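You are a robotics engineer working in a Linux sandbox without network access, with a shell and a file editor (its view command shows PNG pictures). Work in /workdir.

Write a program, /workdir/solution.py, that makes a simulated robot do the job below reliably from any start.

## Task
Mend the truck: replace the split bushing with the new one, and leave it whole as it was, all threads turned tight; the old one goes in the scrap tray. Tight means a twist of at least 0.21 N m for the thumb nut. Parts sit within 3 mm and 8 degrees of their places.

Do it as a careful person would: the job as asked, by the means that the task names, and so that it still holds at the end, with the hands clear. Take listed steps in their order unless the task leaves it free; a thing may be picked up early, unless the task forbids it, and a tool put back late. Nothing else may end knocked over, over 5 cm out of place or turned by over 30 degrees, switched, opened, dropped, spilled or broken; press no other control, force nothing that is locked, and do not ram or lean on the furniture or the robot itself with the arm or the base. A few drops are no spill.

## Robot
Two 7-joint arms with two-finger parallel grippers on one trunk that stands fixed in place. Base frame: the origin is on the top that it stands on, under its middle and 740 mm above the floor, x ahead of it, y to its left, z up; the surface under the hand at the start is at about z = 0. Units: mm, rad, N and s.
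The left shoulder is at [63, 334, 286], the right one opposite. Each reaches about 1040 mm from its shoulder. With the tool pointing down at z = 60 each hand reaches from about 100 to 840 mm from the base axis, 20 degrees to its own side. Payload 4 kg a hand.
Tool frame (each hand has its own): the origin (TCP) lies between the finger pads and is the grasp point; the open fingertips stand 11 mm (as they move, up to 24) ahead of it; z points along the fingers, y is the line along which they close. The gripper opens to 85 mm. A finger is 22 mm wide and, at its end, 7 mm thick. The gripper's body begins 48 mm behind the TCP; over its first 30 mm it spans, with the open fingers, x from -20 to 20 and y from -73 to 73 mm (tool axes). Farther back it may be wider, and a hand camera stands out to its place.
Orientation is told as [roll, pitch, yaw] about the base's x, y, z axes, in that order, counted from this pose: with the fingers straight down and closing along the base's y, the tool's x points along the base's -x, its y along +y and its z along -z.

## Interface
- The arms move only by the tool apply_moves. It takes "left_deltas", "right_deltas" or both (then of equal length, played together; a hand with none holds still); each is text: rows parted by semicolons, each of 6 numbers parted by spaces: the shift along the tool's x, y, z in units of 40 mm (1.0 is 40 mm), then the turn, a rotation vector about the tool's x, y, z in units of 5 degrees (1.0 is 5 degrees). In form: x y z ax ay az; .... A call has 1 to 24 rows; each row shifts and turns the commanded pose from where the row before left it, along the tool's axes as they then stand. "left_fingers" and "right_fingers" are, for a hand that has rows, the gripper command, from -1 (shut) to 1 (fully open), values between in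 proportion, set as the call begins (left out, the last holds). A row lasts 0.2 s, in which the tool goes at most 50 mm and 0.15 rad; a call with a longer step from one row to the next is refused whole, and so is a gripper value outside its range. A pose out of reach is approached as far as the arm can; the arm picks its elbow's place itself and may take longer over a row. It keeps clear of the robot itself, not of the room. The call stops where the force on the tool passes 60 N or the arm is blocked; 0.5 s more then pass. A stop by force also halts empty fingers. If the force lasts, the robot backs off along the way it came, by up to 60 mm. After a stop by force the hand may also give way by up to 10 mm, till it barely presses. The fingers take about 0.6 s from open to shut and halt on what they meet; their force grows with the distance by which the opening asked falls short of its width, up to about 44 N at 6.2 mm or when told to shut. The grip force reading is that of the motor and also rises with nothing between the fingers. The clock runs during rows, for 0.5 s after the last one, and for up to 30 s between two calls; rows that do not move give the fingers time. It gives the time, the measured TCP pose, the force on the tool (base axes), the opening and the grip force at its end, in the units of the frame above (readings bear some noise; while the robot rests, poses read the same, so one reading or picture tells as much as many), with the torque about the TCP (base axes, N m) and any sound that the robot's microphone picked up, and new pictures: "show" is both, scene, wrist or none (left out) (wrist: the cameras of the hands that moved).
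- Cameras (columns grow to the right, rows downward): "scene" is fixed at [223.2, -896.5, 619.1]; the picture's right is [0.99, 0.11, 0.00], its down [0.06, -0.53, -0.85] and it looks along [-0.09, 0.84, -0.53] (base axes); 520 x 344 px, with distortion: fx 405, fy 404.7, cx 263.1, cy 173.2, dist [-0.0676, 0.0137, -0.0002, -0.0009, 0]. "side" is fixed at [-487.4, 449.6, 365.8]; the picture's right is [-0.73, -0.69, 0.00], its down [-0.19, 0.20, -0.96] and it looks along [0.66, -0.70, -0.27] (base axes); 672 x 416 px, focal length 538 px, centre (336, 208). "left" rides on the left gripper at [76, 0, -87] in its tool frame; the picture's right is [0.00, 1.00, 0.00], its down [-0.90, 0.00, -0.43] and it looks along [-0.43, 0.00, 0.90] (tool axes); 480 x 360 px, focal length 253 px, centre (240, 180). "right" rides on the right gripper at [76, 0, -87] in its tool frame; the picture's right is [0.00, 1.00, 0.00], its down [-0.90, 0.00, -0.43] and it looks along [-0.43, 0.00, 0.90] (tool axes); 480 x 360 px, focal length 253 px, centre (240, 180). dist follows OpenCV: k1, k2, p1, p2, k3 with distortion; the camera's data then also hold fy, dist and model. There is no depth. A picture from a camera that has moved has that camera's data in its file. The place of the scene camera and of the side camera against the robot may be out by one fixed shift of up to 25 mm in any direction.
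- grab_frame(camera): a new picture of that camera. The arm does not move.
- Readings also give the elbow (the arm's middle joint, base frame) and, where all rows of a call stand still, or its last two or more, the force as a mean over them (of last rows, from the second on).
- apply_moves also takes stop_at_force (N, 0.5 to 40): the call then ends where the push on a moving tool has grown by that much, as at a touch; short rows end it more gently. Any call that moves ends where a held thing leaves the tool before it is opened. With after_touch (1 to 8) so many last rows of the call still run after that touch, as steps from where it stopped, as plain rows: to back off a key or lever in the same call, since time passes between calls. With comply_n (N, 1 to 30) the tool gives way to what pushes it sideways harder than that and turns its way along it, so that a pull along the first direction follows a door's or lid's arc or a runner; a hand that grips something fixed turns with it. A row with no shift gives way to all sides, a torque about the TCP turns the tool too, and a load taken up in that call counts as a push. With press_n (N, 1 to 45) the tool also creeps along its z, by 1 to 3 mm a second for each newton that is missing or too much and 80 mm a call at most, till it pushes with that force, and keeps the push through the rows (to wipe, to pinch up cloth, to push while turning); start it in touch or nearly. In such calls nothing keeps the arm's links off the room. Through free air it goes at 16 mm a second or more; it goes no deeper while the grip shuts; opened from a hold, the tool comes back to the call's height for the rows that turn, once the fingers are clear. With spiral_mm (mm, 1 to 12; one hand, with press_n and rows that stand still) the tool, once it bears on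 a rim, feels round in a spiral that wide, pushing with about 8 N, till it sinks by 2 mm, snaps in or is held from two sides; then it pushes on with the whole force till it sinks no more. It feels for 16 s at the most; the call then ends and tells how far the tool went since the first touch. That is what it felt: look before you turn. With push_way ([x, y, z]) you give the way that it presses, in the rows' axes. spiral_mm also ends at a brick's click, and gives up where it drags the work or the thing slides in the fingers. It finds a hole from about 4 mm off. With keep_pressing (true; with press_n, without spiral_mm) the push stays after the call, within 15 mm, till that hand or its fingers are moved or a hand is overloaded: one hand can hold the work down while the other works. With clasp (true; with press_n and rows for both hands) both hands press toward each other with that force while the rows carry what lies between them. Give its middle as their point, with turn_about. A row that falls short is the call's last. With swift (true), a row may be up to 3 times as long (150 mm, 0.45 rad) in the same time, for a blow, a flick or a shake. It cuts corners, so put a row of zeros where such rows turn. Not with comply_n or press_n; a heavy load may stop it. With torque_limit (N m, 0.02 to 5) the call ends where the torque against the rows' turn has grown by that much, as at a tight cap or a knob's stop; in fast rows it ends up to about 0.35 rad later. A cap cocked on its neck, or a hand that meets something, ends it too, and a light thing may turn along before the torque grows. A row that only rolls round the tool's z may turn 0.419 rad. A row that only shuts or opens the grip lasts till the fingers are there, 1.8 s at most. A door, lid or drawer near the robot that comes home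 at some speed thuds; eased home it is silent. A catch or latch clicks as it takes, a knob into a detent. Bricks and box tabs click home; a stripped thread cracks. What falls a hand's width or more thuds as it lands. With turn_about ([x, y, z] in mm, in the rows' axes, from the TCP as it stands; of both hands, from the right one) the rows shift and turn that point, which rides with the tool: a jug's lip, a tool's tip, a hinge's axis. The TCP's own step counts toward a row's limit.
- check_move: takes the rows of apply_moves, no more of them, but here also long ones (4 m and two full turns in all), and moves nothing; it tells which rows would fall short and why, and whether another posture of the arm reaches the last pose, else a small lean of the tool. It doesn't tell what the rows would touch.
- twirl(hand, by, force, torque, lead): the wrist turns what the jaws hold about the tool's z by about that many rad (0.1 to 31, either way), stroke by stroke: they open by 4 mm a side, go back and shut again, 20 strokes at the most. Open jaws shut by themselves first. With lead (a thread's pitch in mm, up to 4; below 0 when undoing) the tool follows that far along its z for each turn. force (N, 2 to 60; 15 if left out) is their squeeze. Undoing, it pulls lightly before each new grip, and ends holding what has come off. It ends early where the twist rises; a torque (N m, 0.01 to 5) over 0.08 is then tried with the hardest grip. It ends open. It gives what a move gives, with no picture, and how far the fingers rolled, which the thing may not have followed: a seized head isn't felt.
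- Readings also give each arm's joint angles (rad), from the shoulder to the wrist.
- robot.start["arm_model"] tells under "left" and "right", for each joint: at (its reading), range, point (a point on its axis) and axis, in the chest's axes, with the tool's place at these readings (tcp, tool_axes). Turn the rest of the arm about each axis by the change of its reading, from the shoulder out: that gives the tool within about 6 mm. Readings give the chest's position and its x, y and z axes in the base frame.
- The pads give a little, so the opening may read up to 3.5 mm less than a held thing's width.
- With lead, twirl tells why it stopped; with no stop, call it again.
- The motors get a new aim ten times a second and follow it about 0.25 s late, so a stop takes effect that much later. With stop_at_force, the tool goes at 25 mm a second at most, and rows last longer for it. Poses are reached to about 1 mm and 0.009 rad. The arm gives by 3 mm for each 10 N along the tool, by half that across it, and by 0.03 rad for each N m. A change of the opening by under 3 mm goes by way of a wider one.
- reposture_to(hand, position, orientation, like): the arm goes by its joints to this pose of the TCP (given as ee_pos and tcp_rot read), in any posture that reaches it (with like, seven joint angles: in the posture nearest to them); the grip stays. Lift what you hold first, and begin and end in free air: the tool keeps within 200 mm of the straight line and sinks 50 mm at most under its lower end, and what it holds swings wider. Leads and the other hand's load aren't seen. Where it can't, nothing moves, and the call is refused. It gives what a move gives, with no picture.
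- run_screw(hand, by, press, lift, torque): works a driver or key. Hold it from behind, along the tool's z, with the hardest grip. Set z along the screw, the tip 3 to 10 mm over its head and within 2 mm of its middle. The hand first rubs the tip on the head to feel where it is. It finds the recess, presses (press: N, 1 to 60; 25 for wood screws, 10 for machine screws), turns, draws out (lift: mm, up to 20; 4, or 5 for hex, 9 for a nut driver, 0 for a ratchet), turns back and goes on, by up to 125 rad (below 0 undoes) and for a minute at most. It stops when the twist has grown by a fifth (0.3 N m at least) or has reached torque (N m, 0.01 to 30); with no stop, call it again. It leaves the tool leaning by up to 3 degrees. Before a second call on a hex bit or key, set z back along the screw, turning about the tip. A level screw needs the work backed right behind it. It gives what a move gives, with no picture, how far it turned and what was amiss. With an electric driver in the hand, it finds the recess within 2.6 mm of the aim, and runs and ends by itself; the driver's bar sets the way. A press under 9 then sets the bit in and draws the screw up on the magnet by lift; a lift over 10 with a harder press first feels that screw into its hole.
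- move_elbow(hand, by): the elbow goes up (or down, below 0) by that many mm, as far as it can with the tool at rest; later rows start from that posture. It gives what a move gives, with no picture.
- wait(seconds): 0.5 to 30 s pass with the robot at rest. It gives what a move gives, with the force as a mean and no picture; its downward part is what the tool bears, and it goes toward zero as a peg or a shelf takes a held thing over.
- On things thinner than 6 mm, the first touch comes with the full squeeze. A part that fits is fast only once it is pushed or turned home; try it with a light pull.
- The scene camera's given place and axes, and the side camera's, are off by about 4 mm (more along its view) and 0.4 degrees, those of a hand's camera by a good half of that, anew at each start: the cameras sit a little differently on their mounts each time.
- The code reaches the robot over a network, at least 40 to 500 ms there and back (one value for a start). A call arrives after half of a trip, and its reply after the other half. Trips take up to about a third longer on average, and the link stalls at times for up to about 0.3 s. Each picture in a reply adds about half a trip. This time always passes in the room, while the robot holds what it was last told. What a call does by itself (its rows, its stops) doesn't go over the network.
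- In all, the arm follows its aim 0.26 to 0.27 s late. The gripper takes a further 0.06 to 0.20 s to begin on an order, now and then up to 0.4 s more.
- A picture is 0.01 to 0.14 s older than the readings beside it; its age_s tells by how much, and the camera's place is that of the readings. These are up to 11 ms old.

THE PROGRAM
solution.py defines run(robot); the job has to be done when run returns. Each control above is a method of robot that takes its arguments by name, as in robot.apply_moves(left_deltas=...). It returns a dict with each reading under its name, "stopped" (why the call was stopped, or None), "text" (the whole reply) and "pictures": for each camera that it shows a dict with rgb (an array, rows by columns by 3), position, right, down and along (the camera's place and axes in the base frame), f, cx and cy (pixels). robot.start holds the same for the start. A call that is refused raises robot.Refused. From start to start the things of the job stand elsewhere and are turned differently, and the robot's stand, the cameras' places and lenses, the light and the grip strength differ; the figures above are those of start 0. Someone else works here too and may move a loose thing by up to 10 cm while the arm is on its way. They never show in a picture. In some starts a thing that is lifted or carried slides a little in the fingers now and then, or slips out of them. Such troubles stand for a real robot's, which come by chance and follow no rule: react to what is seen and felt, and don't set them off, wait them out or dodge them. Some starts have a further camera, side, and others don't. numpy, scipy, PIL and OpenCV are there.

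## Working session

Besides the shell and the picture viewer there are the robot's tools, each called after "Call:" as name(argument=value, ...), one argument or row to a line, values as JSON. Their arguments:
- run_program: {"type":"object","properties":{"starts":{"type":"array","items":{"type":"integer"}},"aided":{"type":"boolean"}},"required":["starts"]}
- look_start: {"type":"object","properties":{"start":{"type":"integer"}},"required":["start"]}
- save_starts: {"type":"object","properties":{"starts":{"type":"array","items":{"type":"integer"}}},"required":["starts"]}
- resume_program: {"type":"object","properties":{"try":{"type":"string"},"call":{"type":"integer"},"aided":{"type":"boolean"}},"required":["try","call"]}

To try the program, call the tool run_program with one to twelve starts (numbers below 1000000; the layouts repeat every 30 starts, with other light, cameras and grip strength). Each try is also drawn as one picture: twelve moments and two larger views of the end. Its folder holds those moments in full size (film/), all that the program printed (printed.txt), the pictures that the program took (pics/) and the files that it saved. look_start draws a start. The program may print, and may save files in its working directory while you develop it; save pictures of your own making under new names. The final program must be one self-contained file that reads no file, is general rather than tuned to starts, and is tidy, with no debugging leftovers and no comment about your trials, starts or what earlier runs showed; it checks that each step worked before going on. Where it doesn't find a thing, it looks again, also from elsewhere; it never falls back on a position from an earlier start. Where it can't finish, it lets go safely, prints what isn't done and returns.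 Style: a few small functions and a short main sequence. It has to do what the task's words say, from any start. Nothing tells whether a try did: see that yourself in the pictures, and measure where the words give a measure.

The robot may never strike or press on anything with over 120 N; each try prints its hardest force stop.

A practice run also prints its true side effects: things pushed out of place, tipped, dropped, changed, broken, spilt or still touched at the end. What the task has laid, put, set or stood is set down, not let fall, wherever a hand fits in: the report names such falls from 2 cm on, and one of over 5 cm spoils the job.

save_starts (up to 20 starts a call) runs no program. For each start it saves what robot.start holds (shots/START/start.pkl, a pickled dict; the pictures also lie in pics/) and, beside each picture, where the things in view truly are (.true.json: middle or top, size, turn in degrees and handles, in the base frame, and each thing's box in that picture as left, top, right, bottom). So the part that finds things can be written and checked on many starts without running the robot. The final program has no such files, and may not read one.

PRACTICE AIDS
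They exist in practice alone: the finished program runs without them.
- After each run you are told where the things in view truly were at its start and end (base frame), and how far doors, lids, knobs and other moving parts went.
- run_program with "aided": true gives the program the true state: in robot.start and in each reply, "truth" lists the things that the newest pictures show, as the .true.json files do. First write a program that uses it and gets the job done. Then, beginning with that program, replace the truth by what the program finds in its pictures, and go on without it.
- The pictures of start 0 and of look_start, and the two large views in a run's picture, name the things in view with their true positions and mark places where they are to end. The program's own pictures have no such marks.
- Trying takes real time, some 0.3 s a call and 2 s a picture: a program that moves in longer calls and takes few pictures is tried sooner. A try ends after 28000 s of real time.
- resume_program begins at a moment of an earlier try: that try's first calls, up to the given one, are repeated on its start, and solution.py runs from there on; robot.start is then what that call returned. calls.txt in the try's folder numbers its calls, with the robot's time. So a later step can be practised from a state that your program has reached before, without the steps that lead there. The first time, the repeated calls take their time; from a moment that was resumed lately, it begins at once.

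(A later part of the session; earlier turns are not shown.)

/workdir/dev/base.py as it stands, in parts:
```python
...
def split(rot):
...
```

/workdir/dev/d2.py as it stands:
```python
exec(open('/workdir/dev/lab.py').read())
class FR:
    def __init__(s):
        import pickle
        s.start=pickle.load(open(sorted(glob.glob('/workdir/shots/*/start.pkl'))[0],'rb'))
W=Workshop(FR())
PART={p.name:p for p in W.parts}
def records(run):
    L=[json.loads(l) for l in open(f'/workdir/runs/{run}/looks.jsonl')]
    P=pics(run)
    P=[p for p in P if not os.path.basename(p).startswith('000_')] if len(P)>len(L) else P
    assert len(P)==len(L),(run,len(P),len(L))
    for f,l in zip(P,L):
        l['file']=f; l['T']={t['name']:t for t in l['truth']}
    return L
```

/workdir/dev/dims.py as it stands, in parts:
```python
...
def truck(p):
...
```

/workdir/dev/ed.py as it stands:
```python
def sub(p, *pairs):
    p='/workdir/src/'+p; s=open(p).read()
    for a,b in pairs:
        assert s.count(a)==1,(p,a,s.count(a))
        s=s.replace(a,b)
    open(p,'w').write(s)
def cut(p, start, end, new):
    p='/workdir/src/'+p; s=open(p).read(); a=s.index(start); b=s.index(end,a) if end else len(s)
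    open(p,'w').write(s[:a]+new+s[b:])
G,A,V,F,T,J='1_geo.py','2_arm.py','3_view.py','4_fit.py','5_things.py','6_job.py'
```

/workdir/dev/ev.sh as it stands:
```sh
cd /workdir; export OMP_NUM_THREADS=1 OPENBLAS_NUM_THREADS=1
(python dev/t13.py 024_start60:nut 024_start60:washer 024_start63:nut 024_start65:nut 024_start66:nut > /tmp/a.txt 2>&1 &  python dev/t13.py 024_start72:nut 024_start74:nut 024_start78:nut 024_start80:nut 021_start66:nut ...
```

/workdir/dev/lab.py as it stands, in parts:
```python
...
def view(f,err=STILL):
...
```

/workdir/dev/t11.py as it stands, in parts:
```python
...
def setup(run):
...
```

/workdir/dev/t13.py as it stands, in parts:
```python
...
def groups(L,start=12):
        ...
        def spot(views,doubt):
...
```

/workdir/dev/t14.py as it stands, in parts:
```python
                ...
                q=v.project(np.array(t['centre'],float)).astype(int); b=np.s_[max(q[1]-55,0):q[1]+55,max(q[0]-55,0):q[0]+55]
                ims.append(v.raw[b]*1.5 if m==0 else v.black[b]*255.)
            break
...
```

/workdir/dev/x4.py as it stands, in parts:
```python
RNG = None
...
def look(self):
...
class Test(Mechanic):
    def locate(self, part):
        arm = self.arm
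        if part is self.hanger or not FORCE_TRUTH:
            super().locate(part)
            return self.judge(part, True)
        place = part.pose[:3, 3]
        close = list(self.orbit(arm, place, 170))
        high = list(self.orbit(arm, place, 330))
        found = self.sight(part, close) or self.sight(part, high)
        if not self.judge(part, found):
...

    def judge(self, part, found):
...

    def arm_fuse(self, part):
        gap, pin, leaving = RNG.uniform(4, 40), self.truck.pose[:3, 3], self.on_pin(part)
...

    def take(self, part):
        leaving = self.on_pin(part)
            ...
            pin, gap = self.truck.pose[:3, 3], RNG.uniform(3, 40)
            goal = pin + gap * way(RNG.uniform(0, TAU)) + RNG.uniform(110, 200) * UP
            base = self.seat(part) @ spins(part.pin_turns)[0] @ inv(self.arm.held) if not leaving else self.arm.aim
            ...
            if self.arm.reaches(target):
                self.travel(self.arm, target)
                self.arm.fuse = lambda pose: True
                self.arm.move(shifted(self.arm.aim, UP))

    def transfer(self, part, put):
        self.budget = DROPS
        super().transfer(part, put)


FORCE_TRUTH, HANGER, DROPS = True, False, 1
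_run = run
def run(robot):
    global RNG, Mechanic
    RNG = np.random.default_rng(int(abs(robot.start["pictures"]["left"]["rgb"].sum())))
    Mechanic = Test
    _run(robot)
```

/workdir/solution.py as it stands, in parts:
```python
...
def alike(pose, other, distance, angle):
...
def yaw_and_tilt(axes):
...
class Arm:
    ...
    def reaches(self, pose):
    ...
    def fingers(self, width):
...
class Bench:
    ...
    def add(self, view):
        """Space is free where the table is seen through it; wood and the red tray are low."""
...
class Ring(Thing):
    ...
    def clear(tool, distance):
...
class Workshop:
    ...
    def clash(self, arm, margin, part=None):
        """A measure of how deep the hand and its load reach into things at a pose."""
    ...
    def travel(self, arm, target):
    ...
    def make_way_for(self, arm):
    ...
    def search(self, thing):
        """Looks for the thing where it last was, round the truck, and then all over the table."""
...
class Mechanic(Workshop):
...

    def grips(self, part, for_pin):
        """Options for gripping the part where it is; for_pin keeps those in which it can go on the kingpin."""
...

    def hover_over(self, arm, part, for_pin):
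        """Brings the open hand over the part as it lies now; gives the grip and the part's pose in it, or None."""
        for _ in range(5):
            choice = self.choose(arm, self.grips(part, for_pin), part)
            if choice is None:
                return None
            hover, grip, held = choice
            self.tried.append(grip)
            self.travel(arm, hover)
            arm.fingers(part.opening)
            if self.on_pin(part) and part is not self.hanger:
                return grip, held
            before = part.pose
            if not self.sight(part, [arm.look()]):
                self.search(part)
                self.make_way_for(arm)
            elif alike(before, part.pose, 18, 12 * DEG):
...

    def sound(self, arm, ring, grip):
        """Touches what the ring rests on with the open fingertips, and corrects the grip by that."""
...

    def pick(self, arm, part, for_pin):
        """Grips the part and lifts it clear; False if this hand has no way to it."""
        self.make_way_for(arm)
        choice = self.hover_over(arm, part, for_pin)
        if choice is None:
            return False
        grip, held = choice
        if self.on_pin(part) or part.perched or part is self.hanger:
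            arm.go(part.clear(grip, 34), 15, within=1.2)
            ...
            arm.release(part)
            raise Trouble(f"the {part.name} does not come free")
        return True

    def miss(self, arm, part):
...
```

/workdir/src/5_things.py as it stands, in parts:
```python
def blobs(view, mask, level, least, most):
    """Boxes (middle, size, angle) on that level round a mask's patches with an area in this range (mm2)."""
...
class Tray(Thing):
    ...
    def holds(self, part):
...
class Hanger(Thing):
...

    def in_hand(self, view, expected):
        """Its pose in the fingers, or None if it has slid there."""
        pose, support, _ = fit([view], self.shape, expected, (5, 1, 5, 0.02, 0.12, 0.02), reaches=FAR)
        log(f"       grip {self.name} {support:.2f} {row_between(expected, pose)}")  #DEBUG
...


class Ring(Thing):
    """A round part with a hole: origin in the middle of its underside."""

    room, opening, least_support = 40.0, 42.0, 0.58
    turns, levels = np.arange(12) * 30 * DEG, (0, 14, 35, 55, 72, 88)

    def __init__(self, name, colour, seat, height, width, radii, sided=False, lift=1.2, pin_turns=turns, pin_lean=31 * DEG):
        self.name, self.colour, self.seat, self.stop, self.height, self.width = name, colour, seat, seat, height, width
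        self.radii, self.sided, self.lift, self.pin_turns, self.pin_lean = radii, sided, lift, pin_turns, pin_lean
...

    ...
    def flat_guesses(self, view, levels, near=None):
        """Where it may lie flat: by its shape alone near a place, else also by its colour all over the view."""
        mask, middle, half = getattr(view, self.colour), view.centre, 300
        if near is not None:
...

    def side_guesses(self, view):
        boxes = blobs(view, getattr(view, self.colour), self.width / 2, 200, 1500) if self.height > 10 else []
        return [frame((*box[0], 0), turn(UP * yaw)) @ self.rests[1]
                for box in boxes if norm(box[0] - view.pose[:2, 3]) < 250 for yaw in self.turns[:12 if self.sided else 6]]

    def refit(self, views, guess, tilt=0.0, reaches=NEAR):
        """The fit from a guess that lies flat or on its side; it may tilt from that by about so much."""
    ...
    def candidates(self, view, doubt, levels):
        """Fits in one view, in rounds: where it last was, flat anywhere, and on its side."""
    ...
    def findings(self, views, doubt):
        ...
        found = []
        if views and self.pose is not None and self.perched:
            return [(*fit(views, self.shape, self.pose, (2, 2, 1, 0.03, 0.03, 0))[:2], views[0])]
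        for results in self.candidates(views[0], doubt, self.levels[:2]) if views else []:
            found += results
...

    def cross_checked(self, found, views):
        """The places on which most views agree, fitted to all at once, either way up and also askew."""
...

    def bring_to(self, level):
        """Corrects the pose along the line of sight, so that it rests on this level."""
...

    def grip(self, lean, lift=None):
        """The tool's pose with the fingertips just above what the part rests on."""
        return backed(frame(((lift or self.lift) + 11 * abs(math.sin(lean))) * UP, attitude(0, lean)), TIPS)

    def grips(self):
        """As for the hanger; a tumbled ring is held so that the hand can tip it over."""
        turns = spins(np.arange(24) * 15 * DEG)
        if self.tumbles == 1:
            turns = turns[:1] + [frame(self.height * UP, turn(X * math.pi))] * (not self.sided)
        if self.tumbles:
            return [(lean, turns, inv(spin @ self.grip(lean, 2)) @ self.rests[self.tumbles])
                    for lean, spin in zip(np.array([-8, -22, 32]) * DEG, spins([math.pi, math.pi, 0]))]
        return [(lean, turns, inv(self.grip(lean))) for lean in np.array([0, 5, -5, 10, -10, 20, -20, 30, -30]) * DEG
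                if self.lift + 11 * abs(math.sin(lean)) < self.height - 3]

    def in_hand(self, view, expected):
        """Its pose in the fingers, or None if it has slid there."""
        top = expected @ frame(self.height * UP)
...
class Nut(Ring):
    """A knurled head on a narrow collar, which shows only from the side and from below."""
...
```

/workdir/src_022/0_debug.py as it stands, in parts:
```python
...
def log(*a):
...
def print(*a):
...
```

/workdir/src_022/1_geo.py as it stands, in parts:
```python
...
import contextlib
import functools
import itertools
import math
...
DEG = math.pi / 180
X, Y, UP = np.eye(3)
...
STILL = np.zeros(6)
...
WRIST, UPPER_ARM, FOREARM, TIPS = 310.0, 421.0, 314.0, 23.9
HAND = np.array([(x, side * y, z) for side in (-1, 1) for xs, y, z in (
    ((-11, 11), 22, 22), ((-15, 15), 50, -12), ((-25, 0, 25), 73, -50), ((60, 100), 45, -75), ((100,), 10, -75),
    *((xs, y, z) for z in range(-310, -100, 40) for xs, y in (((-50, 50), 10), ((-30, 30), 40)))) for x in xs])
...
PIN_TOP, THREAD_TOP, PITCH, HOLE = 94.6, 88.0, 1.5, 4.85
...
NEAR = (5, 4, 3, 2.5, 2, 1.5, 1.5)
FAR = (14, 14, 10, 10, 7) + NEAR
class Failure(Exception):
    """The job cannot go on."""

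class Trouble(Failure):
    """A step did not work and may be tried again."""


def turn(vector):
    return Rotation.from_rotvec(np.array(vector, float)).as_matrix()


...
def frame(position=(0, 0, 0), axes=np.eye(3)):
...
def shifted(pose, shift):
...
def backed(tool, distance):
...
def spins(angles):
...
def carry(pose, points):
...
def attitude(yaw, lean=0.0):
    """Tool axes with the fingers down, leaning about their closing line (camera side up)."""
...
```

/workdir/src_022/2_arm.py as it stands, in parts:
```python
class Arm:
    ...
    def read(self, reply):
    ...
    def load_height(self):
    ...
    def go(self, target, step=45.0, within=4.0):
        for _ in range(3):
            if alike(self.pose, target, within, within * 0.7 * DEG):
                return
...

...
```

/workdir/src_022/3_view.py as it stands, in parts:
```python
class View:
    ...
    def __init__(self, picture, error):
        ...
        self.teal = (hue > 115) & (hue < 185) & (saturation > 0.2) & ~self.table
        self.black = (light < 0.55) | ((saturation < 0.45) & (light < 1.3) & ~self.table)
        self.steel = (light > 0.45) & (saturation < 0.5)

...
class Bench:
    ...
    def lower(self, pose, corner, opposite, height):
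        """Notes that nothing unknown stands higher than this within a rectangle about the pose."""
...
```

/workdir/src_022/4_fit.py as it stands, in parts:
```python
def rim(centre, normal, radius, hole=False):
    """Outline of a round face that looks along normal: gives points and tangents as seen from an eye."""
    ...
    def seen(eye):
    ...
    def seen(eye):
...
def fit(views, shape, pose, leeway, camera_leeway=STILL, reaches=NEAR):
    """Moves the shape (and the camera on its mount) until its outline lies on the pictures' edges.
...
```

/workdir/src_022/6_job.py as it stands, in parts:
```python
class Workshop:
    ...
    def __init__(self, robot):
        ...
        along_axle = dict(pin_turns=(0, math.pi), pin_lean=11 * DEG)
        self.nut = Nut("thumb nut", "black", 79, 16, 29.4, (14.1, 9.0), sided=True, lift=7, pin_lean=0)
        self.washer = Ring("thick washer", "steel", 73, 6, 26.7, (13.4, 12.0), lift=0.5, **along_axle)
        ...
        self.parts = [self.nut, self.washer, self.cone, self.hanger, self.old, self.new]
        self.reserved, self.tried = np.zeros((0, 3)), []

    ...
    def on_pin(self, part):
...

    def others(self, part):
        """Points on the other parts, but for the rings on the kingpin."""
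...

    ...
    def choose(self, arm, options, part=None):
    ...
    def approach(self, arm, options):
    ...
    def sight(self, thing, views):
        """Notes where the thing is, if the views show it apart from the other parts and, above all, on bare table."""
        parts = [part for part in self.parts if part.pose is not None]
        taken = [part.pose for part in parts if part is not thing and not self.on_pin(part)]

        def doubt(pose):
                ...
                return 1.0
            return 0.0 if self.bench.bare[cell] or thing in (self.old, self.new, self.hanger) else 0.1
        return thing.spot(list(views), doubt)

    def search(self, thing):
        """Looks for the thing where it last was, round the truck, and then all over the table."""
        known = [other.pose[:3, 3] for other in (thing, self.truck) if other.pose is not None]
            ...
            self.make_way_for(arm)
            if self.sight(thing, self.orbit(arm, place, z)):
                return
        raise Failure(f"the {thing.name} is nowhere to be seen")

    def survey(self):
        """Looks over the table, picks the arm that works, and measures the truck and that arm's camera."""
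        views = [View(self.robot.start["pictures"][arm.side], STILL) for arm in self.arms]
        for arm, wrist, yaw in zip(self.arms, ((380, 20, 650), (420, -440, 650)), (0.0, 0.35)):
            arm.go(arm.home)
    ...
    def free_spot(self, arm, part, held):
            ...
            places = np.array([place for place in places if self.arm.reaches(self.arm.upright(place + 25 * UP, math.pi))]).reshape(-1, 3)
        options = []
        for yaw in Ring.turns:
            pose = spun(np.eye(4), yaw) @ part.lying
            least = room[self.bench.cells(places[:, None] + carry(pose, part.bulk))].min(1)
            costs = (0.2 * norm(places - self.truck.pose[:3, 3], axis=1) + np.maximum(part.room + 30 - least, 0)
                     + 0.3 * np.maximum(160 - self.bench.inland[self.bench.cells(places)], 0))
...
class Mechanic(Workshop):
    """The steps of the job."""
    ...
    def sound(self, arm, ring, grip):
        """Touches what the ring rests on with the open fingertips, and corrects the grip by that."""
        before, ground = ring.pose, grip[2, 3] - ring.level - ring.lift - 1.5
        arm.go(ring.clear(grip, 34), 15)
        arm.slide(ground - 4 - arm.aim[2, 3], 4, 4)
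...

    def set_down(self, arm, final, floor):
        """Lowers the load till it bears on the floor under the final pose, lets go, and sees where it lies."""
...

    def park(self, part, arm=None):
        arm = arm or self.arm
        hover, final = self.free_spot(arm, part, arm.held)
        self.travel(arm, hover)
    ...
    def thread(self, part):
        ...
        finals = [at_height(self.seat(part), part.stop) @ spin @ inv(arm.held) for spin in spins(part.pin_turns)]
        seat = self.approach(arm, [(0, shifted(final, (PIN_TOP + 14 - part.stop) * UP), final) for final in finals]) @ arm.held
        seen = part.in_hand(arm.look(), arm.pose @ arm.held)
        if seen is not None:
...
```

View /workdir/viz/s.png

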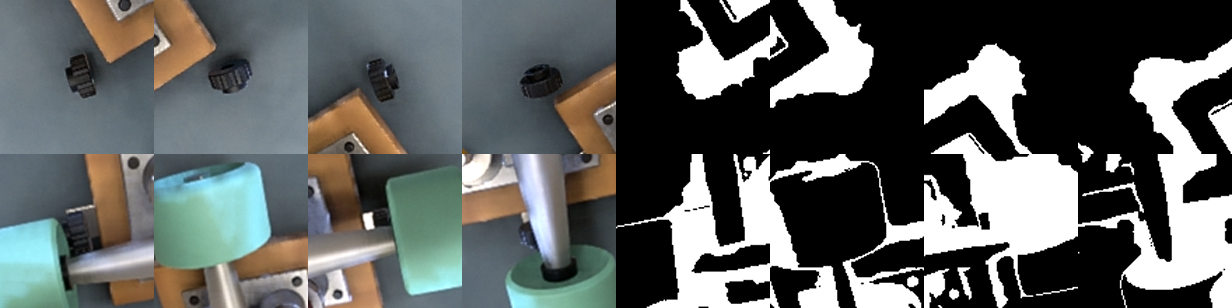

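```bash
cd /workdir && cat > /tmp/e.py <<'E'
exec(open('/workdir/dev/ed.py').read())
sub(V,('''        self.black = (light < 0.55) | ((saturation < 0.45) & (light < 1.3) & ~self.table)
''','''        self.black = light < 0.6
        self.dull = self.black | ((saturation < 0.45) & (light < 1.3) & ~self.table)
'''))
sub(J,('Nut("thumb nut", "black",','Nut("thumb nut", "dull black",'))
sub(T,('self.name, self.colour, self.seat, self.stop, self.height, self.width = name, colour, seat, seat, height, width',
       'self.name, self.colours, self.seat, self.stop, self.height, self.width = name, colours.split(), seat, seat, height, width'),
 ('def __init__(self, name, colour, seat','def __init__(self, name, colours, seat'),
 ('getattr(view, self.colour), view.centre, 300','getattr(view, self.colours[0]), view.centre, 300'),
 ('''        boxes = blobs(view, getattr(view, self.colour), self.width / 2, 200, 1500) if self.height > 10 else []
        return [frame((*box[0], 0), turn(UP * yaw)) @ self.rests[1]
                for box in boxes if norm(box[0] - view.pose[:2, 3]) < 250 for yaw in self.turns[:12 if self.sided else 6]]
''','''        places = [box[0] for colour in self.colours for box in blobs(view, getattr(view, colour), self.width / 2, 200, 1500)]
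        return [frame((*place, 0), turn(UP * yaw)) @ self.rests[1] for yaw in self.turns[:12 if self.sided else 6]
                for place in places if self.height > 10 and norm(place - view.pose[:2, 3]) < 250]
'''),
 ('''        if views and self.pose is not None and self.perched:
            return [(*fit(views, self.shape, self.pose, (2, 2, 1, 0.03, 0.03, 0))[:2], views[0])]
''','''        if views and self.pose is not None and (self.perched or self.tumbles):
            return [(*fit(views, self.shape, self.pose, (2, 2, 2, 0.03, 0.03, 0))[:2], views[0])]
'''))
cut(T,'    def cross_checked','    def bring_to','''    def jointly(self, views, guess, tilt, reaches):
        """The fit to all views at once, rated by the two that show it best."""
        pose = self.refit(views, guess, tilt, reaches)[0]
        supports = sorted(fit([view], self.shape, pose, STILL, reaches=(1.5,))[1] for view in views)
        return pose, np.mean(supports[-2:]) - 0.2 * tilt, min(views, key=lambda view: norm((view.pose - pose)[:3, 3]))

    def cross_checked(self, found, views):
        """Fits at the places on which most views agree: either way up, also askew, and a little higher or lower."""
        middles = np.array([carry(pose, self.height / 2 * UP) for pose, _, _ in found]).reshape(-1, 3)
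        near = norm((middles[:, None] - middles) * (1, 1, 0.5), axis=2) < 7
        votes = sum(np.max(near * [support * (seer is view) for _, support, seer in found], axis=1, initial=0) for view in views)
        distinct = []
        for i in np.argsort(-votes - [support for _, support, _ in found]):
            if not any(near[i, j] and abs(found[i][0][:3, 2] @ found[j][0][:3, 2]) > 0.9 for j in distinct):
                distinct.append(i)
        results = [self.jointly(views, found[i][0] @ side, tilt, FAR[2:])
                   for i in distinct[:10] for side in self.rests[:3 if self.sided else 1:2] for tilt in (0.0, 0.25)]
        best = sorted(results, key=lambda result: -result[1])[:3]
        return results + [self.jointly(views, shifted(pose, rise * UP), 0.25, NEAR) for pose, _, _ in best for rise in (-4, 0, 4)]

''')
cut(T,'    def grip(self','    def in_hand(self, view, expected):\n        """Its pose in the fingers, or None if it has slid there."""\n        top','''    def grip(self, lean, lift=None):
        """The tool's pose with the fingertips just above what the part rests on, and well down over its rim."""
        lift, slope = lift or self.lift, abs(math.tan(lean)) + 1e-9
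        aside = max(11 * math.cos(lean) - (self.height - 3 - lift) / slope, 0)
        return backed(frame((-math.copysign(aside, lean), 0, lift + 11 * abs(math.sin(lean))), attitude(0, lean)), TIPS)

    def grips(self):
        """As for the hanger; a tumbled ring is held so that the hand can tip it over."""
        turns = spins(np.arange(24) * 15 * DEG)
        if self.tumbles == 1:
            turns = turns[:1] + [frame(self.height * UP, turn(X * math.pi))] * (not self.sided)
        if self.tumbles:
            return [(lean, turns, inv(spin @ self.grip(lean, 2)) @ self.rests[self.tumbles])
                    for lean, spin in zip(np.array([-8, -22, -40, 32, 45]) * DEG, spins([math.pi] * 3 + [0] * 2))]
        return [(lean, turns, inv(self.grip(lean))) for lean in np.array([0, 5, -5, 10, -10, 20, -20, 30, -30, 45]) * DEG]

''')
E
python /tmp/e.py && sed -i 's/v.black\[b\]/v.dull[b]/' dev/t14.py && bash dev/ev.sh
```

```text
60 thumb nut [-23. 86. 8.] t 0 n 4 z 330.0 off 73.0 T:0.93/0 o:0.72/103 F:0.00/0 11s
60 thumb nut [-23. 86. 8.] t 0 n 3 z 171.0 off 2.0 T:0.84/0 o:0.61/180 F:0.39/90 7s
60 thumb nut [-23. 86. 8.] t 0 n 4 z 331.0 off 1.0 T:0.87/0 o:0.73/180 F:0.00/0 11s
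60 thumb nut [121. 193. 8.] t 0 n 4 z 329.0 off 205.0 T:0.85/0 o:0.83/23 F:0.46/90 11s
60 thumb nut [121. 193. 8.] t 0 n 4 z 171.0 off 169.0 T:0.84/0 o:0.63/90 F:0.60/88 10s
60 thick washer [-9. 84. 3.] t 180 n 4 z 329.0 off 58.0 T:0.85/0 o:0.00/0 F:0.64/0 3s
60 thick washer [-9. 84. 3.] t 180 n 4 z 171.0 off 0.0 T:0.71/0 o:0.00/0 F:0.49/0 2s
60 thick washer [-9. 84. 3.] t 180 n 4 z 331.0 off 1.0 T:0.84/0 o:0.00/0 F:0.69/0 3s
63 thumb nut [-75. -62. 8.] t 180 n 4 z 171.0 off 94.0 T:0.88/180 o:0.78/0 F:0.47/0 7s
63 thumb nut [-75. -62. 8.] t 180 n 4 z 330.0 off 91.0 T:0.89/180 o:0.93/0 F:0.00/0 <<< 8s
63 thumb nut [142. 250. 14.] t 90 n 3 z 171.0 off 7.0 T:0.88/90 o:0.60/90 F:0.43/90 6s
63 thumb nut [142. 250. 14.] t 90 n 4 z 330.0 off 8.0 T:0.94/90 o:0.77/0 F:0.64/90 10s
65 thumb nut [ 60. -348. -726.] t 90 n 4 z 169.0 off 366.0 T:0.00/0 o:0.00/0 F:0.57/180 <<< 7s
65 thumb nut [ 60. -348. -726.] t 90 n 4 z 330.0 off 363.0 T:0.00/0 o:0.00/0 F:0.55/90 <<< 8s
65 thumb nut [ 60. -348. -726.] t 90 n 4 z 170.0 off 7.0 T:0.00/0 o:0.00/0 F:0.47/6 <<< 5s
65 thumb nut [ 60. -348. -726.] t 90 n 4 z 331.0 off 6.0 T:0.00/0 o:0.00/0 F:0.60/90 <<< 6s
66 thumb nut [ 26. -68. 22.] t 94 n 4 z 169.0 off 67.0 T:0.00/0 o:0.44/90 F:0.52/90 <<< 7s
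66 thumb nut [ 26. -68. 22.] t 94 n 4 z 330.0 off 65.0 T:0.00/0 o:0.00/0 F:0.65/90 <<< 7s
66 thumb nut [ 25. -65. 21.] t 90 n 4 z 170.0 off 4.0 T:0.46/90 o:0.58/90 F:0.46/14 <<< 6s
66 thumb nut [ 25. -65. 21.] t 90 n 4 z 326.0 off 4.0 T:0.00/0 o:0.00/0 F:0.59/82 <<< 7s
72 thumb nut [ 17. 165. 8.] t 0 n 4 z 330.0 off 158.0 T:0.89/0 o:0.71/90 F:0.00/0 13s
72 thumb nut [-171. -94. 8.] t 0 n 4 z 330.0 off 84.0 T:0.95/0 o:0.77/90 F:0.63/169 9s
72 thumb nut [-63. -47. 14.] t 90 n 4 z 329.0 off 117.0 T:0.84/90 o:0.70/0 F:0.54/175 7s
72 thumb nut [-63. -47. 14.] t 90 n 4 z 170.0 off 7.0 T:0.00/0 o:0.00/0 F:0.58/180 <<< 8s
72 thumb nut [-63. -47. 14.] t 90 n 4 z 169.0 off 81.0 T:0.88/90 o:0.67/90 F:0.53/90 10s
72 thumb nut [-63. -47. 14.] t 90 n 4 z 332.0 off 5.0 T:0.89/90 o:0.76/0 F:0.61/90 8s
74 thumb nut [177. -28. 8.] t 180 n 4 z 329.0 off 155.0 T:0.84/180 o:0.81/0 F:0.55/90 8s
74 thumb nut [177. -28. 8.] t 180 n 4 z 329.0 off 1.0 T:0.83/180 o:0.85/0 F:0.00/0 <<< 10s
78 thumb nut [-19. 62. 14.] t 90 n 4 z 170.0 off 48.0 T:0.87/90 o:0.51/90 F:0.31/0 7s
78 thumb nut [-19. 62. 14.] t 90 n 4 z 329.0 off 48.0 T:0.87/88 o:0.71/64 F:0.59/90 7s
80 thumb nut [-137. -137. 8.] t 0 n 4 z 331.0 off 203.0 T:0.72/0 o:0.57/180 F:0.56/102 8s
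021_start66 thumb nut [25. 10. 85.] t 163 n 4 z 170.0 off 25.0 T:0.58/163 o:0.56/0 F:0.49/90 <<< 8s
021_start66 thumb nut [25. 10. 85.] t 163 n 4 z 330.0 off 27.0 T:0.62/164 o:0.71/0 F:0.64/90 <<< 7s
```

```bash
cd /workdir && cat > dev/t15.py <<'E'
exec(open("/workdir/dev/t13.py").read().rsplit("\nif __name__",1)[0])
for run,c,zz,off in (('024_start72',(301,-474,14),170,20),('021_start66',(287,-337,85),170,40)):
    L,job,V=setup(run); nut=job.nut
    for g in groups(L):
        P=np.array(g[0]['pose'])[:3,3]; t=g[0]['T'].get('thumb nut') or g[1]['T'].get('thumb nut')
        if t and norm(np.array(t['centre'])-c)<6 and abs(P[2]-zz)<20 and norm(P[:2]-c[:2])<off and len(g)==4:
            vs=[view(l['file'],np.array(l['err'])) for l in g]
            nut.pose=frame((P[0],P[1],0))
            for v in vs:
                print([(np.round(b[0]),np.round(b[1])) for b in blobs(v,v.black,14.7,100,3000)][:5], 'table',v.table.mean().round(2))
                F=[r for rs in nut.candidates(v,lambda p:0,nut.levels) for r in rs]
                print('  ',len(F),[((carry(p,8*UP)-c).round().tolist(),round(p[2,2]),round(float(s),2)) for p,s,_ in sorted(F,key=lambda r:-r[1]) if norm(carry(p,8*UP)-c)<12][:4])
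            if run[2]=='1':
              for dz in (-6,-3,0,3):
                for R in (FAR[2:],NEAR):
                    p,s,_=nut.jointly(vs,frame(np.array(c)-(8-dz)*UP)@nut.rests[2],0.25,R); print(dz,len(R),(carry(p,8*UP)-c).round(1),p[:3,2],s)
            break
E
python dev/t15.py
```

```text
[(array([ 339., -374.]), array([ 8., 18.])), (array([ 404., -383.]), array([17., 12.])), (array([ 377., -425.]), array([25., 32.])), (array([ 323., -450.]), array([82., 36.])), (array([ 418., -429.]), array([30., 19.]))] table 0.4
   71 []
[(array([ 367., -362.]), array([10., 16.])), (array([ 330., -458.]), array([84., 33.])), (array([ 328., -385.]), array([20., 10.])), (array([ 314., -386.]), array([27., 12.])), (array([ 265., -280.]), array([48., 35.]))] table 0.41
   51 []
[(array([ 281., -254.]), array([44., 37.]))] table 0.43
   39 []
[(array([ 320., -459.]), array([81., 55.])), (array([ 295., -323.]), array([44., 28.])), (array([ 303., -269.]), array([49., 19.])), (array([ 433., -405.]), array([37., 12.]))] table 0.48
   49 []
[(array([ 111., -315.]), array([ 9., 34.])), (array([ 261., -300.]), array([30., 46.])), (array([ 346., -386.]), array([36., 31.])), (array([ 260., -247.]), array([46., 14.])), (array([ 315., -309.]), array([48., 39.]))] table 0.61
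   96 [([-0.0, -2.0, -3.0], -1, 0.47), ([1.0, -1.0, -5.0], 1, 0.44)]
[(array([ 369., -352.]), array([28., 17.])), (array([ 278., -307.]), array([39., 38.])), (array([ 282., -217.]), array([14., 64.])), (array([ 225., -245.]), array([33., 21.])), (array([ 104., -160.]), array([10., 17.]))] table 0.49
   94 [([-1.0, -2.0, -1.0], -1, 0.59)]
[(array([ 336., -291.]), array([ 4., 44.])), (array([ 367., -366.]), array([48., 42.])), (array([ 278., -281.]), array([42., 49.])), (array([ 335., -354.]), array([16., 14.])), (array([ 359., -406.]), array([35., 16.]))] table 0.48
   88 [([0.0, 0.0, -8.0], 1, 0.72), ([-4.0, -3.0, -9.0], -1, 0.66), ([-3.0, -3.0, -7.0], -1, 0.64), ([-3.0, -3.0, -8.0], -1, 0.64)]
[(array([ 280., -272.]), array([32., 21.])), (array([ 312., -309.]), array([12., 22.])), (array([ 308., -350.]), array([41., 38.])), (array([ 373., -364.]), array([23., 38.]))] table 0.53
   82 [([-2.0, 1.0, -7.0], 1, 0.56)]
-6 10 [ 0.6 -0.1 -1.9] [ 0.21  0.21 -0.95] 0.66377157
-6 7 [ 0.6 -0.1 -1.9] [ 0.22  0.21 -0.95] 0.66968316
-3 10 [ 0.6 -0.1 -1.9] [ 0.21  0.21 -0.96] 0.68007606
-3 7 [ 0.7 -0.1 -1.9] [ 0.22  0.21 -0.95] 0.66414726
0 10 [ 0.6 -0.1 -2. ] [ 0.22  0.21 -0.95] 0.66380036
0 7 [ 0.7 -0.1 -1.9] [ 0.21  0.21 -0.95] 0.6800454
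3 10 [ 0.6 -0.1 -1.9] [ 0.21  0.21 -0.95] 0.664073
3 7 [-0.  -0.6  0.2] [ 0.14  0.15 -0.98] 0.5578775
```

```bash
cd /workdir && cat > /tmp/e.py <<'E'
exec(open('/workdir/dev/ed.py').read())
sub(V,('''        self.black = light < 0.6
        self.dull = self.black | (''','''        self.black = light < 0.38
        self.dull = (light < 0.55) | ('''))
sub(T,('''        return results + [self.jointly(views, shifted(pose, rise * UP), 0.25, NEAR) for pose, _, _ in best for rise in (-4, 0, 4)]
''','''        return results + [self.jointly(views, shifted(pose, sign * shift), 0.25, NEAR)
                          for pose, _, _ in best for shift in np.diag([2, 2, 4]) for sign in (-1, 1)]
'''),("also askew, and a little higher or lower","also askew, and from a little aside"))
E
python /tmp/e.py && bash dev/ev.sh | grep -v "z 3[23]"
```

```text
60 thumb nut [-23. 86. 8.] t 0 n 3 z 171.0 off 2.0 T:0.84/0 o:0.61/180 F:0.35/62 5s
60 thumb nut [121. 193. 8.] t 0 n 4 z 171.0 off 169.0 T:0.84/0 o:0.64/90 F:0.47/90 6s
60 thick washer [-9. 84. 3.] t 180 n 4 z 171.0 off 0.0 T:0.71/0 o:0.00/0 F:0.49/0 2s
63 thumb nut [-75. -62. 8.] t 180 n 4 z 171.0 off 94.0 T:0.88/180 o:0.78/0 F:0.53/15 7s
63 thumb nut [142. 250. 14.] t 90 n 3 z 171.0 off 7.0 T:0.89/90 o:0.57/90 F:0.43/90 6s
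65 thumb nut [ 60. -348. -726.] t 90 n 4 z 169.0 off 366.0 T:0.00/0 o:0.00/0 F:0.52/90 <<< 6s
65 thumb nut [ 60. -348. -726.] t 90 n 4 z 170.0 off 7.0 T:0.00/0 o:0.00/0 F:0.47/0 <<< 5s
66 thumb nut [ 26. -68. 22.] t 94 n 4 z 169.0 off 67.0 T:0.00/0 o:0.42/90 F:0.52/90 <<< 7s
66 thumb nut [ 25. -65. 21.] t 90 n 4 z 170.0 off 4.0 T:0.00/0 o:0.00/0 F:0.50/90 <<< 6s
72 thumb nut [-63. -47. 14.] t 90 n 4 z 170.0 off 7.0 T:0.87/90 o:0.63/90 F:0.58/180 7s
72 thumb nut [-63. -47. 14.] t 90 n 4 z 169.0 off 81.0 T:0.88/90 o:0.75/90 F:0.53/90 7s
78 thumb nut [-19. 62. 14.] t 90 n 4 z 170.0 off 48.0 T:0.86/90 o:0.65/90 F:0.50/90 7s
021_start66 thumb nut [25. 10. 85.] t 163 n 4 z 170.0 off 25.0 T:0.58/163 o:0.56/0 F:0.57/90 <<< 7s
```

```bash
cd /workdir && cat > /tmp/e.py <<'E'
exec(open('/workdir/dev/ed.py').read())
sub(G,('''class Trouble(Failure):
    """A step did not work and may be tried again."""
''','''class Trouble(Failure):
    """A step did not work and may be tried again."""


class Lost(Failure):
    """A thing is nowhere to be seen."""
'''))
sub(T,('40.0, 42.0, 0.58','40.0, 42.0, 0.6'))
sub(J,
('self.reserved, self.tried = np.zeros((0, 3)), []','self.reserved, self.tried, self.empty = np.zeros((0, 3)), [], []'),
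('''    def others(self, part):''','''    def under_hanger(self, part):
        along, across, height = carry(inv(self.truck.pose), part.pose[:3, 3])
        return self.on_pin(self.hanger) and -35 < along < 100 and 14 < abs(across) + abs(along) and abs(across) < 135 and height < 45

    def others(self, part):'''),
('''if part is not thing and not self.on_pin(part)]
''','''if part is not thing and not self.on_pin(part)] + self.empty
'''),
('self.hanger) else 0.1','self.hanger) else 0.1 / min(len(views), 2)'),
('''        parts = [part for part in self.parts if part.pose is not None]
''','''        views, parts = list(views), [part for part in self.parts if part.pose is not None]
'''),
('thing.spot(list(views), doubt)','thing.spot(views, doubt)'),
('''            if self.sight(thing, self.orbit(arm, place, z)):
                return
        raise Failure(f"the {thing.name} is nowhere to be seen")
''','''            if self.sight(thing, self.orbit(arm, place, z)):
                doubtful = isinstance(thing, Ring) and arm is self.arm and norm(thing.eye - thing.pose[:3, 3]) > 330
                close = list(self.orbit(arm, thing.pose[:3, 3], 170)) if doubtful else []
                if len(close) < 2 or self.sight(thing, close):
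                    return
                self.empty.append(thing.pose)
        raise Lost(f"the {thing.name} is nowhere to be seen")
'''),
('"""Looks for the thing where it last was, round the truck, and then all over the table."""','"""Looks for the thing where it last was, round the truck and all over the table; a ring also from near."""'),
('''        options = []
        for yaw in Ring.turns:''','''        spokes = carry(inv(self.truck.pose), places)
        beyond = (part is not self.hanger) & (spokes[:, 0] + 75 > 0.5 * abs(spokes[:, 1]))
        options = []
        for yaw in Ring.turns:'''),
('costs = (0.2 * norm(places - self.truck.pose[:3, 3], axis=1) + np.maximum(part.room + 30 - least, 0)','costs = (0.2 * norm(spokes, axis=1) + 25 * beyond + np.maximum(part.room + 30 - least, 0)'),
('''        before, ground = ring.pose, grip[2, 3] - ring.level - ring.lift - 1.5
''','''        before, ground = ring.pose, grip[2, 3] - carry(grip, HAND * (1, 0, 1))[:, 2].min() + 0.4
'''),
('''    def park(self, part, arm=None):
        arm = arm or self.arm
''','''    def gates(self, pose):
        """Rated poses level with this one over the kingpin: a ring is raised and lowered beside the truck, if it can be."""
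        sides = [] if self.arm.load is self.hanger else [(-75, 0, 0), (-70, 45, 0), (-70, -45, 0)]
        return [(abs(side[1]), shifted(pose, self.truck.pose[:3, :3] @ side)) for side in sides] + [(250, pose)]

    def leave_pin(self):
        arm = self.arm
        if arm.load and arm.load_height() > PIN_TOP + 5 and norm((arm.pose @ arm.held - self.truck.pose)[:2, 3]) < 10:
            arm.go((self.choose(arm, [(cost, gate, gate) for cost, gate in self.gates(arm.aim)]) or [arm.aim])[0])

    def park(self, part, arm=None):
        arm = arm or self.arm
        self.leave_pin()
'''),
('''        for _ in range(3):
            middle = self.tray''','''        self.leave_pin()
        for _ in range(3):
            middle = self.tray'''),
('''        seat = self.approach(arm, [(0, shifted(final, (PIN_TOP + 14 - part.stop) * UP), final) for final in finals]) @ arm.held
''','''        rise = (PIN_TOP + 14 - part.stop) * UP
        final = self.approach(arm, [(*gate, final) for final in finals for gate in self.gates(shifted(final, rise))])
        arm.go(shifted(final, rise))
        seat = final @ arm.held
'''),
)
cut(J,'    def transfer','    def set_down','''    def transfer(self, part, put):
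        """Takes the part and puts it away, anew after each trouble; one that may be under the hanger is only dug out."""
        self.tried, self.empty = [], []
        for attempt in range(10):
            try:
                if self.helper.load:
                    self.park(part, self.helper)
                if not self.arm.load:
                    if attempt:
                        self.locate(part)
                    if part is self.old and self.tray.holds(part):
                        return
                    if part is not self.hanger and self.under_hanger(part):
                        raise Lost(f"the {part.name} lies under the hanger")
                    self.take(part)
                return put(part)
            except Trouble as trouble:
                print(f"Trying again: {trouble}.")
            except Lost as lost:
                if self.arm.load or part is self.hanger or not self.on_pin(self.hanger):
                    raise
                print(f"Taking the hanger off: {lost}.")
                self.strip(but=part)
                return self.transfer(part, self.park)
        raise Failure(f"the {part.name} could not be put in its place")

    def strip(self, but=None):
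        for part in (self.nut, self.washer, self.cone, self.hanger):
            if part is not but and self.on_pin(part):
                log("== take off", part.name)  #DEBUG
                self.transfer(part, self.park)

    def discard(self):
        self.transfer(self.old, self.scrap)

    def rebuild(self):
        for _ in range(16):
            missing = [part for part in (self.new, self.hanger, self.cone, self.washer, self.nut) if not self.on_pin(part)]
            if not missing:
                return
            log("== put on", missing[0].name)  #DEBUG
            self.transfer(missing[0], self.screw_on if missing[0] is self.nut else self.mount)
        raise Failure("parts keep falling under the hanger")

''')
cut(J,'def run(robot)',None,'''def run(robot):
    job = Mechanic(robot)
    steps = [("find the truck, the new bushing and the scrap tray", job.survey),
             ("take off the nut, the washer, the cone bushing and the hanger", job.strip),
             ("put the split bushing in the scrap tray", job.discard),
             ("mount the new bushing and the other parts, and tighten the nut", job.rebuild),
             ("check the finished truck", job.inspect)]
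    try:
        while steps:
            log("==", steps[0][0])  #DEBUG
            steps[0][1]()
            steps.pop(0)
    except (Failure, robot.Refused) as failure:
        print(f"Stopped: {failure}. Not done: {'; '.join(name for name, _ in steps)}.")
    job.withdraw()
''')
sub(G,('import functools\n',''))
E
python /tmp/e.py && cat src/*.py > /tmp/s.py && python - <<'E'
exec(open('/workdir/dev/d2.py').read())
for r in (W.washer,W.nut,W.new):
  for lean in (0,5,-10,30,45,-40):
    g=r.grip(lean*DEG); print(r.name,lean,g[:3,3].round(1),'old ground',round(g[2,3]-r.lift-1.5,2),'new',round(g[2,3]-carry(g,HAND*(1,0,1))[:,2].min()+0.4,2))
E
```

```text
thick washer 0 [-0.   0.  24.4] old ground 22.4 new 22.4
thick washer 5 [ 2.1  0.  25.3] old ground 23.27 new 23.27
thick washer -10 [-4.2  0.  25.9] old ground 23.95 new 23.98
thick washer 30 [ 6.8  0.  26.7] old ground 24.7 new 24.95
thick washer 45 [11.6  0.  25.2] old ground 23.18 new 23.73
thick washer -40 [-9.9  0.  25.9] old ground 23.88 new 24.32
thumb nut 0 [-0.   0.  30.9] old ground 22.4 new 22.4
thumb nut 5 [ 2.1  0.  31.8] old ground 23.27 new 23.27
thumb nut -10 [-4.2  0.  32.4] old ground 23.95 new 23.98
thumb nut 30 [11.9  0.  33.2] old ground 24.7 new 24.95
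thumb nut 45 [15.1  0.  31.7] old ground 23.18 new 23.73
thumb nut -40 [-14.1   0.   32.4] old ground 23.88 new 24.32
new bushing 0 [-0.   0.  25.1] old ground 22.4 new 22.4
new bushing 5 [ 2.1  0.  26. ] old ground 23.27 new 23.27
new bushing -10 [-4.2  0.  26.6] old ground 23.95 new 23.98
new bushing 30 [11.9  0.  27.4] old ground 24.7 new 24.95
new bushing 45 [16.9  0.  25.9] old ground 23.18 new 23.73
new bushing -40 [-15.4   0.   26.6] old ground 23.88 new 24.32
```

```bash
cd /workdir && cat > /tmp/e.py <<'E'
exec(open('/workdir/dev/ed.py').read())
sub(J,('carry(grip, HAND * (1, 0, 1))[:, 2].min() + 0.4','carry(grip, [(-11, 0, 22.4), (11, 0, 22.4)])[:, 2].min()'))
cut(J,'    def grips(self, part, for_pin)','    def sound','''    def grips(self, arm, part):
        """Options for gripping the part where it is, each with its pose in the hand and whether it fits the kingpin so."""
        depth, on_pin = self.clash(arm, 0, part), self.on_pin(part)
        ready = arm is self.arm and (on_pin or not (part.tumbles or part.perched))
        for lean, turns, held in part.grips():
            at_pin = [self.seat(part) @ spin @ inv(held) for spin in spins(part.pin_turns)]
            costs = [0.5 * depth(pose) for pose in at_pin if ready and abs(lean) <= part.pin_lean and arm.reaches(pose)]
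            for spin in spins(part.pin_turns) * bool(costs) if on_pin else turns:
                final = part.pose @ spin @ inv(held)
                cost = 5 * (lean < 0) + min(costs, default=100) + 2 * norm(yaw_and_tilt(final[:3, :3])[1]) / DEG
                yield cost, part.clear(final, 60), final, held, bool(costs)

    def hover_over(self, arm, part):
        """Brings the open hand over the part as it lies now; gives the grip and the rest of its option, or None."""
        for _ in range(5):
            self.make_way_for(arm)
            choice = self.choose(arm, self.grips(arm, part), part)
            if choice is None:
                return None
            hover, grip, *rest = choice
            self.tried.append(grip)
            self.travel(arm, hover)
            arm.fingers(part.opening)
            if self.on_pin(part) and part is not self.hanger:
                return grip, *rest
            before = part.pose
            if not self.sight(part, [arm.look()]):
                self.search(part)
            elif alike(before, part.pose, 18, 12 * DEG):
                return part.pose @ inv(before) @ grip, *rest
        raise Trouble(f"the {part.name} does not stay where it was seen")

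''')
sub(J,('''    def pick(self, arm, part, for_pin):
        """Grips the part and lifts it clear; False if this hand has no way to it."""
        self.make_way_for(arm)
        choice = self.hover_over(arm, part, for_pin)
        if choice is None:
            return False
        grip, held = choice
''','''    def pick(self, arm, part, grip, held):
        """Goes down from above the part, grips it and lifts it clear."""
'''),('''            raise Trouble(f"the {part.name} does not come free")
        return True
''','''            raise Trouble(f"the {part.name} does not come free")
'''))
cut(J,'        for _ in range(5):\n            if self.pick(self.arm','    def locate','''        for arm in [self.arm, self.helper] * 4:
            while choice := self.hover_over(arm, part):
                grip, held, fits_pin = choice
                self.pick(arm, part, grip, held)
                if fits_pin:
                    return
                self.park(part, arm)
                break
        raise Trouble(f"no hand gets at the {part.name}")

''')
cut(J,'        for arm in [self.arm, self.helper] * 4:','    def locate','''        for _ in range(5):
            for arm in (self.arm, self.helper):
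                if choice := self.hover_over(arm, part):
                    break
            else:
                break
            grip, held, fits_pin = choice
            self.pick(arm, part, grip, held)
            if fits_pin:
                return
            self.park(part, arm)
        raise Trouble(f"no hand gets at the {part.name}")

''')
E
python /tmp/e.py && python - <<'E'
s=open('/workdir/dev/x4.py').read()
a=s.index('    def arm_fuse'); b=s.index('    def take')
s=s[:a]+s[b:]
s=s.replace("RNG.uniform(110, 200)","RNG.uniform(106, 116)").replace("self.travel(self.arm, target)\n","self.arm.go(target) if leaving else self.travel(self.arm, target)\n")
s=s.replace("FORCE_TRUTH, HANGER, DROPS = True, False, 1","FORCE_TRUTH, HANGER, DROPS = False, False, 1")
s=s.replace('''        self.budget = DROPS
        super()''','''        self.done = getattr(self, "done", set())
        key = (part.name, put.__name__)
        self.budget = DROPS * (key not in self.done) * (RNG.random() < 0.4)
        self.done.add(key)
        super()''')
s=s.replace('''            super().locate(part)
            return self.judge(part, True)''','''            try:
                super().locate(part)
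            except Lost:
                self.judge(part, False)
                raise
            return self.judge(part, True)''')
open('/workdir/dev/x4.py','w').write(s)
E
cat src/*.py dev/x4.py > solution.py; python -c "import ast;ast.parse(open('solution.py').read())"; grep -n "for_pin" solution.py; grep -n "self.make_way_for(arm)" solution.py
```

```text
976:            self.make_way_for(arm)
1076:            self.make_way_for(arm)
```

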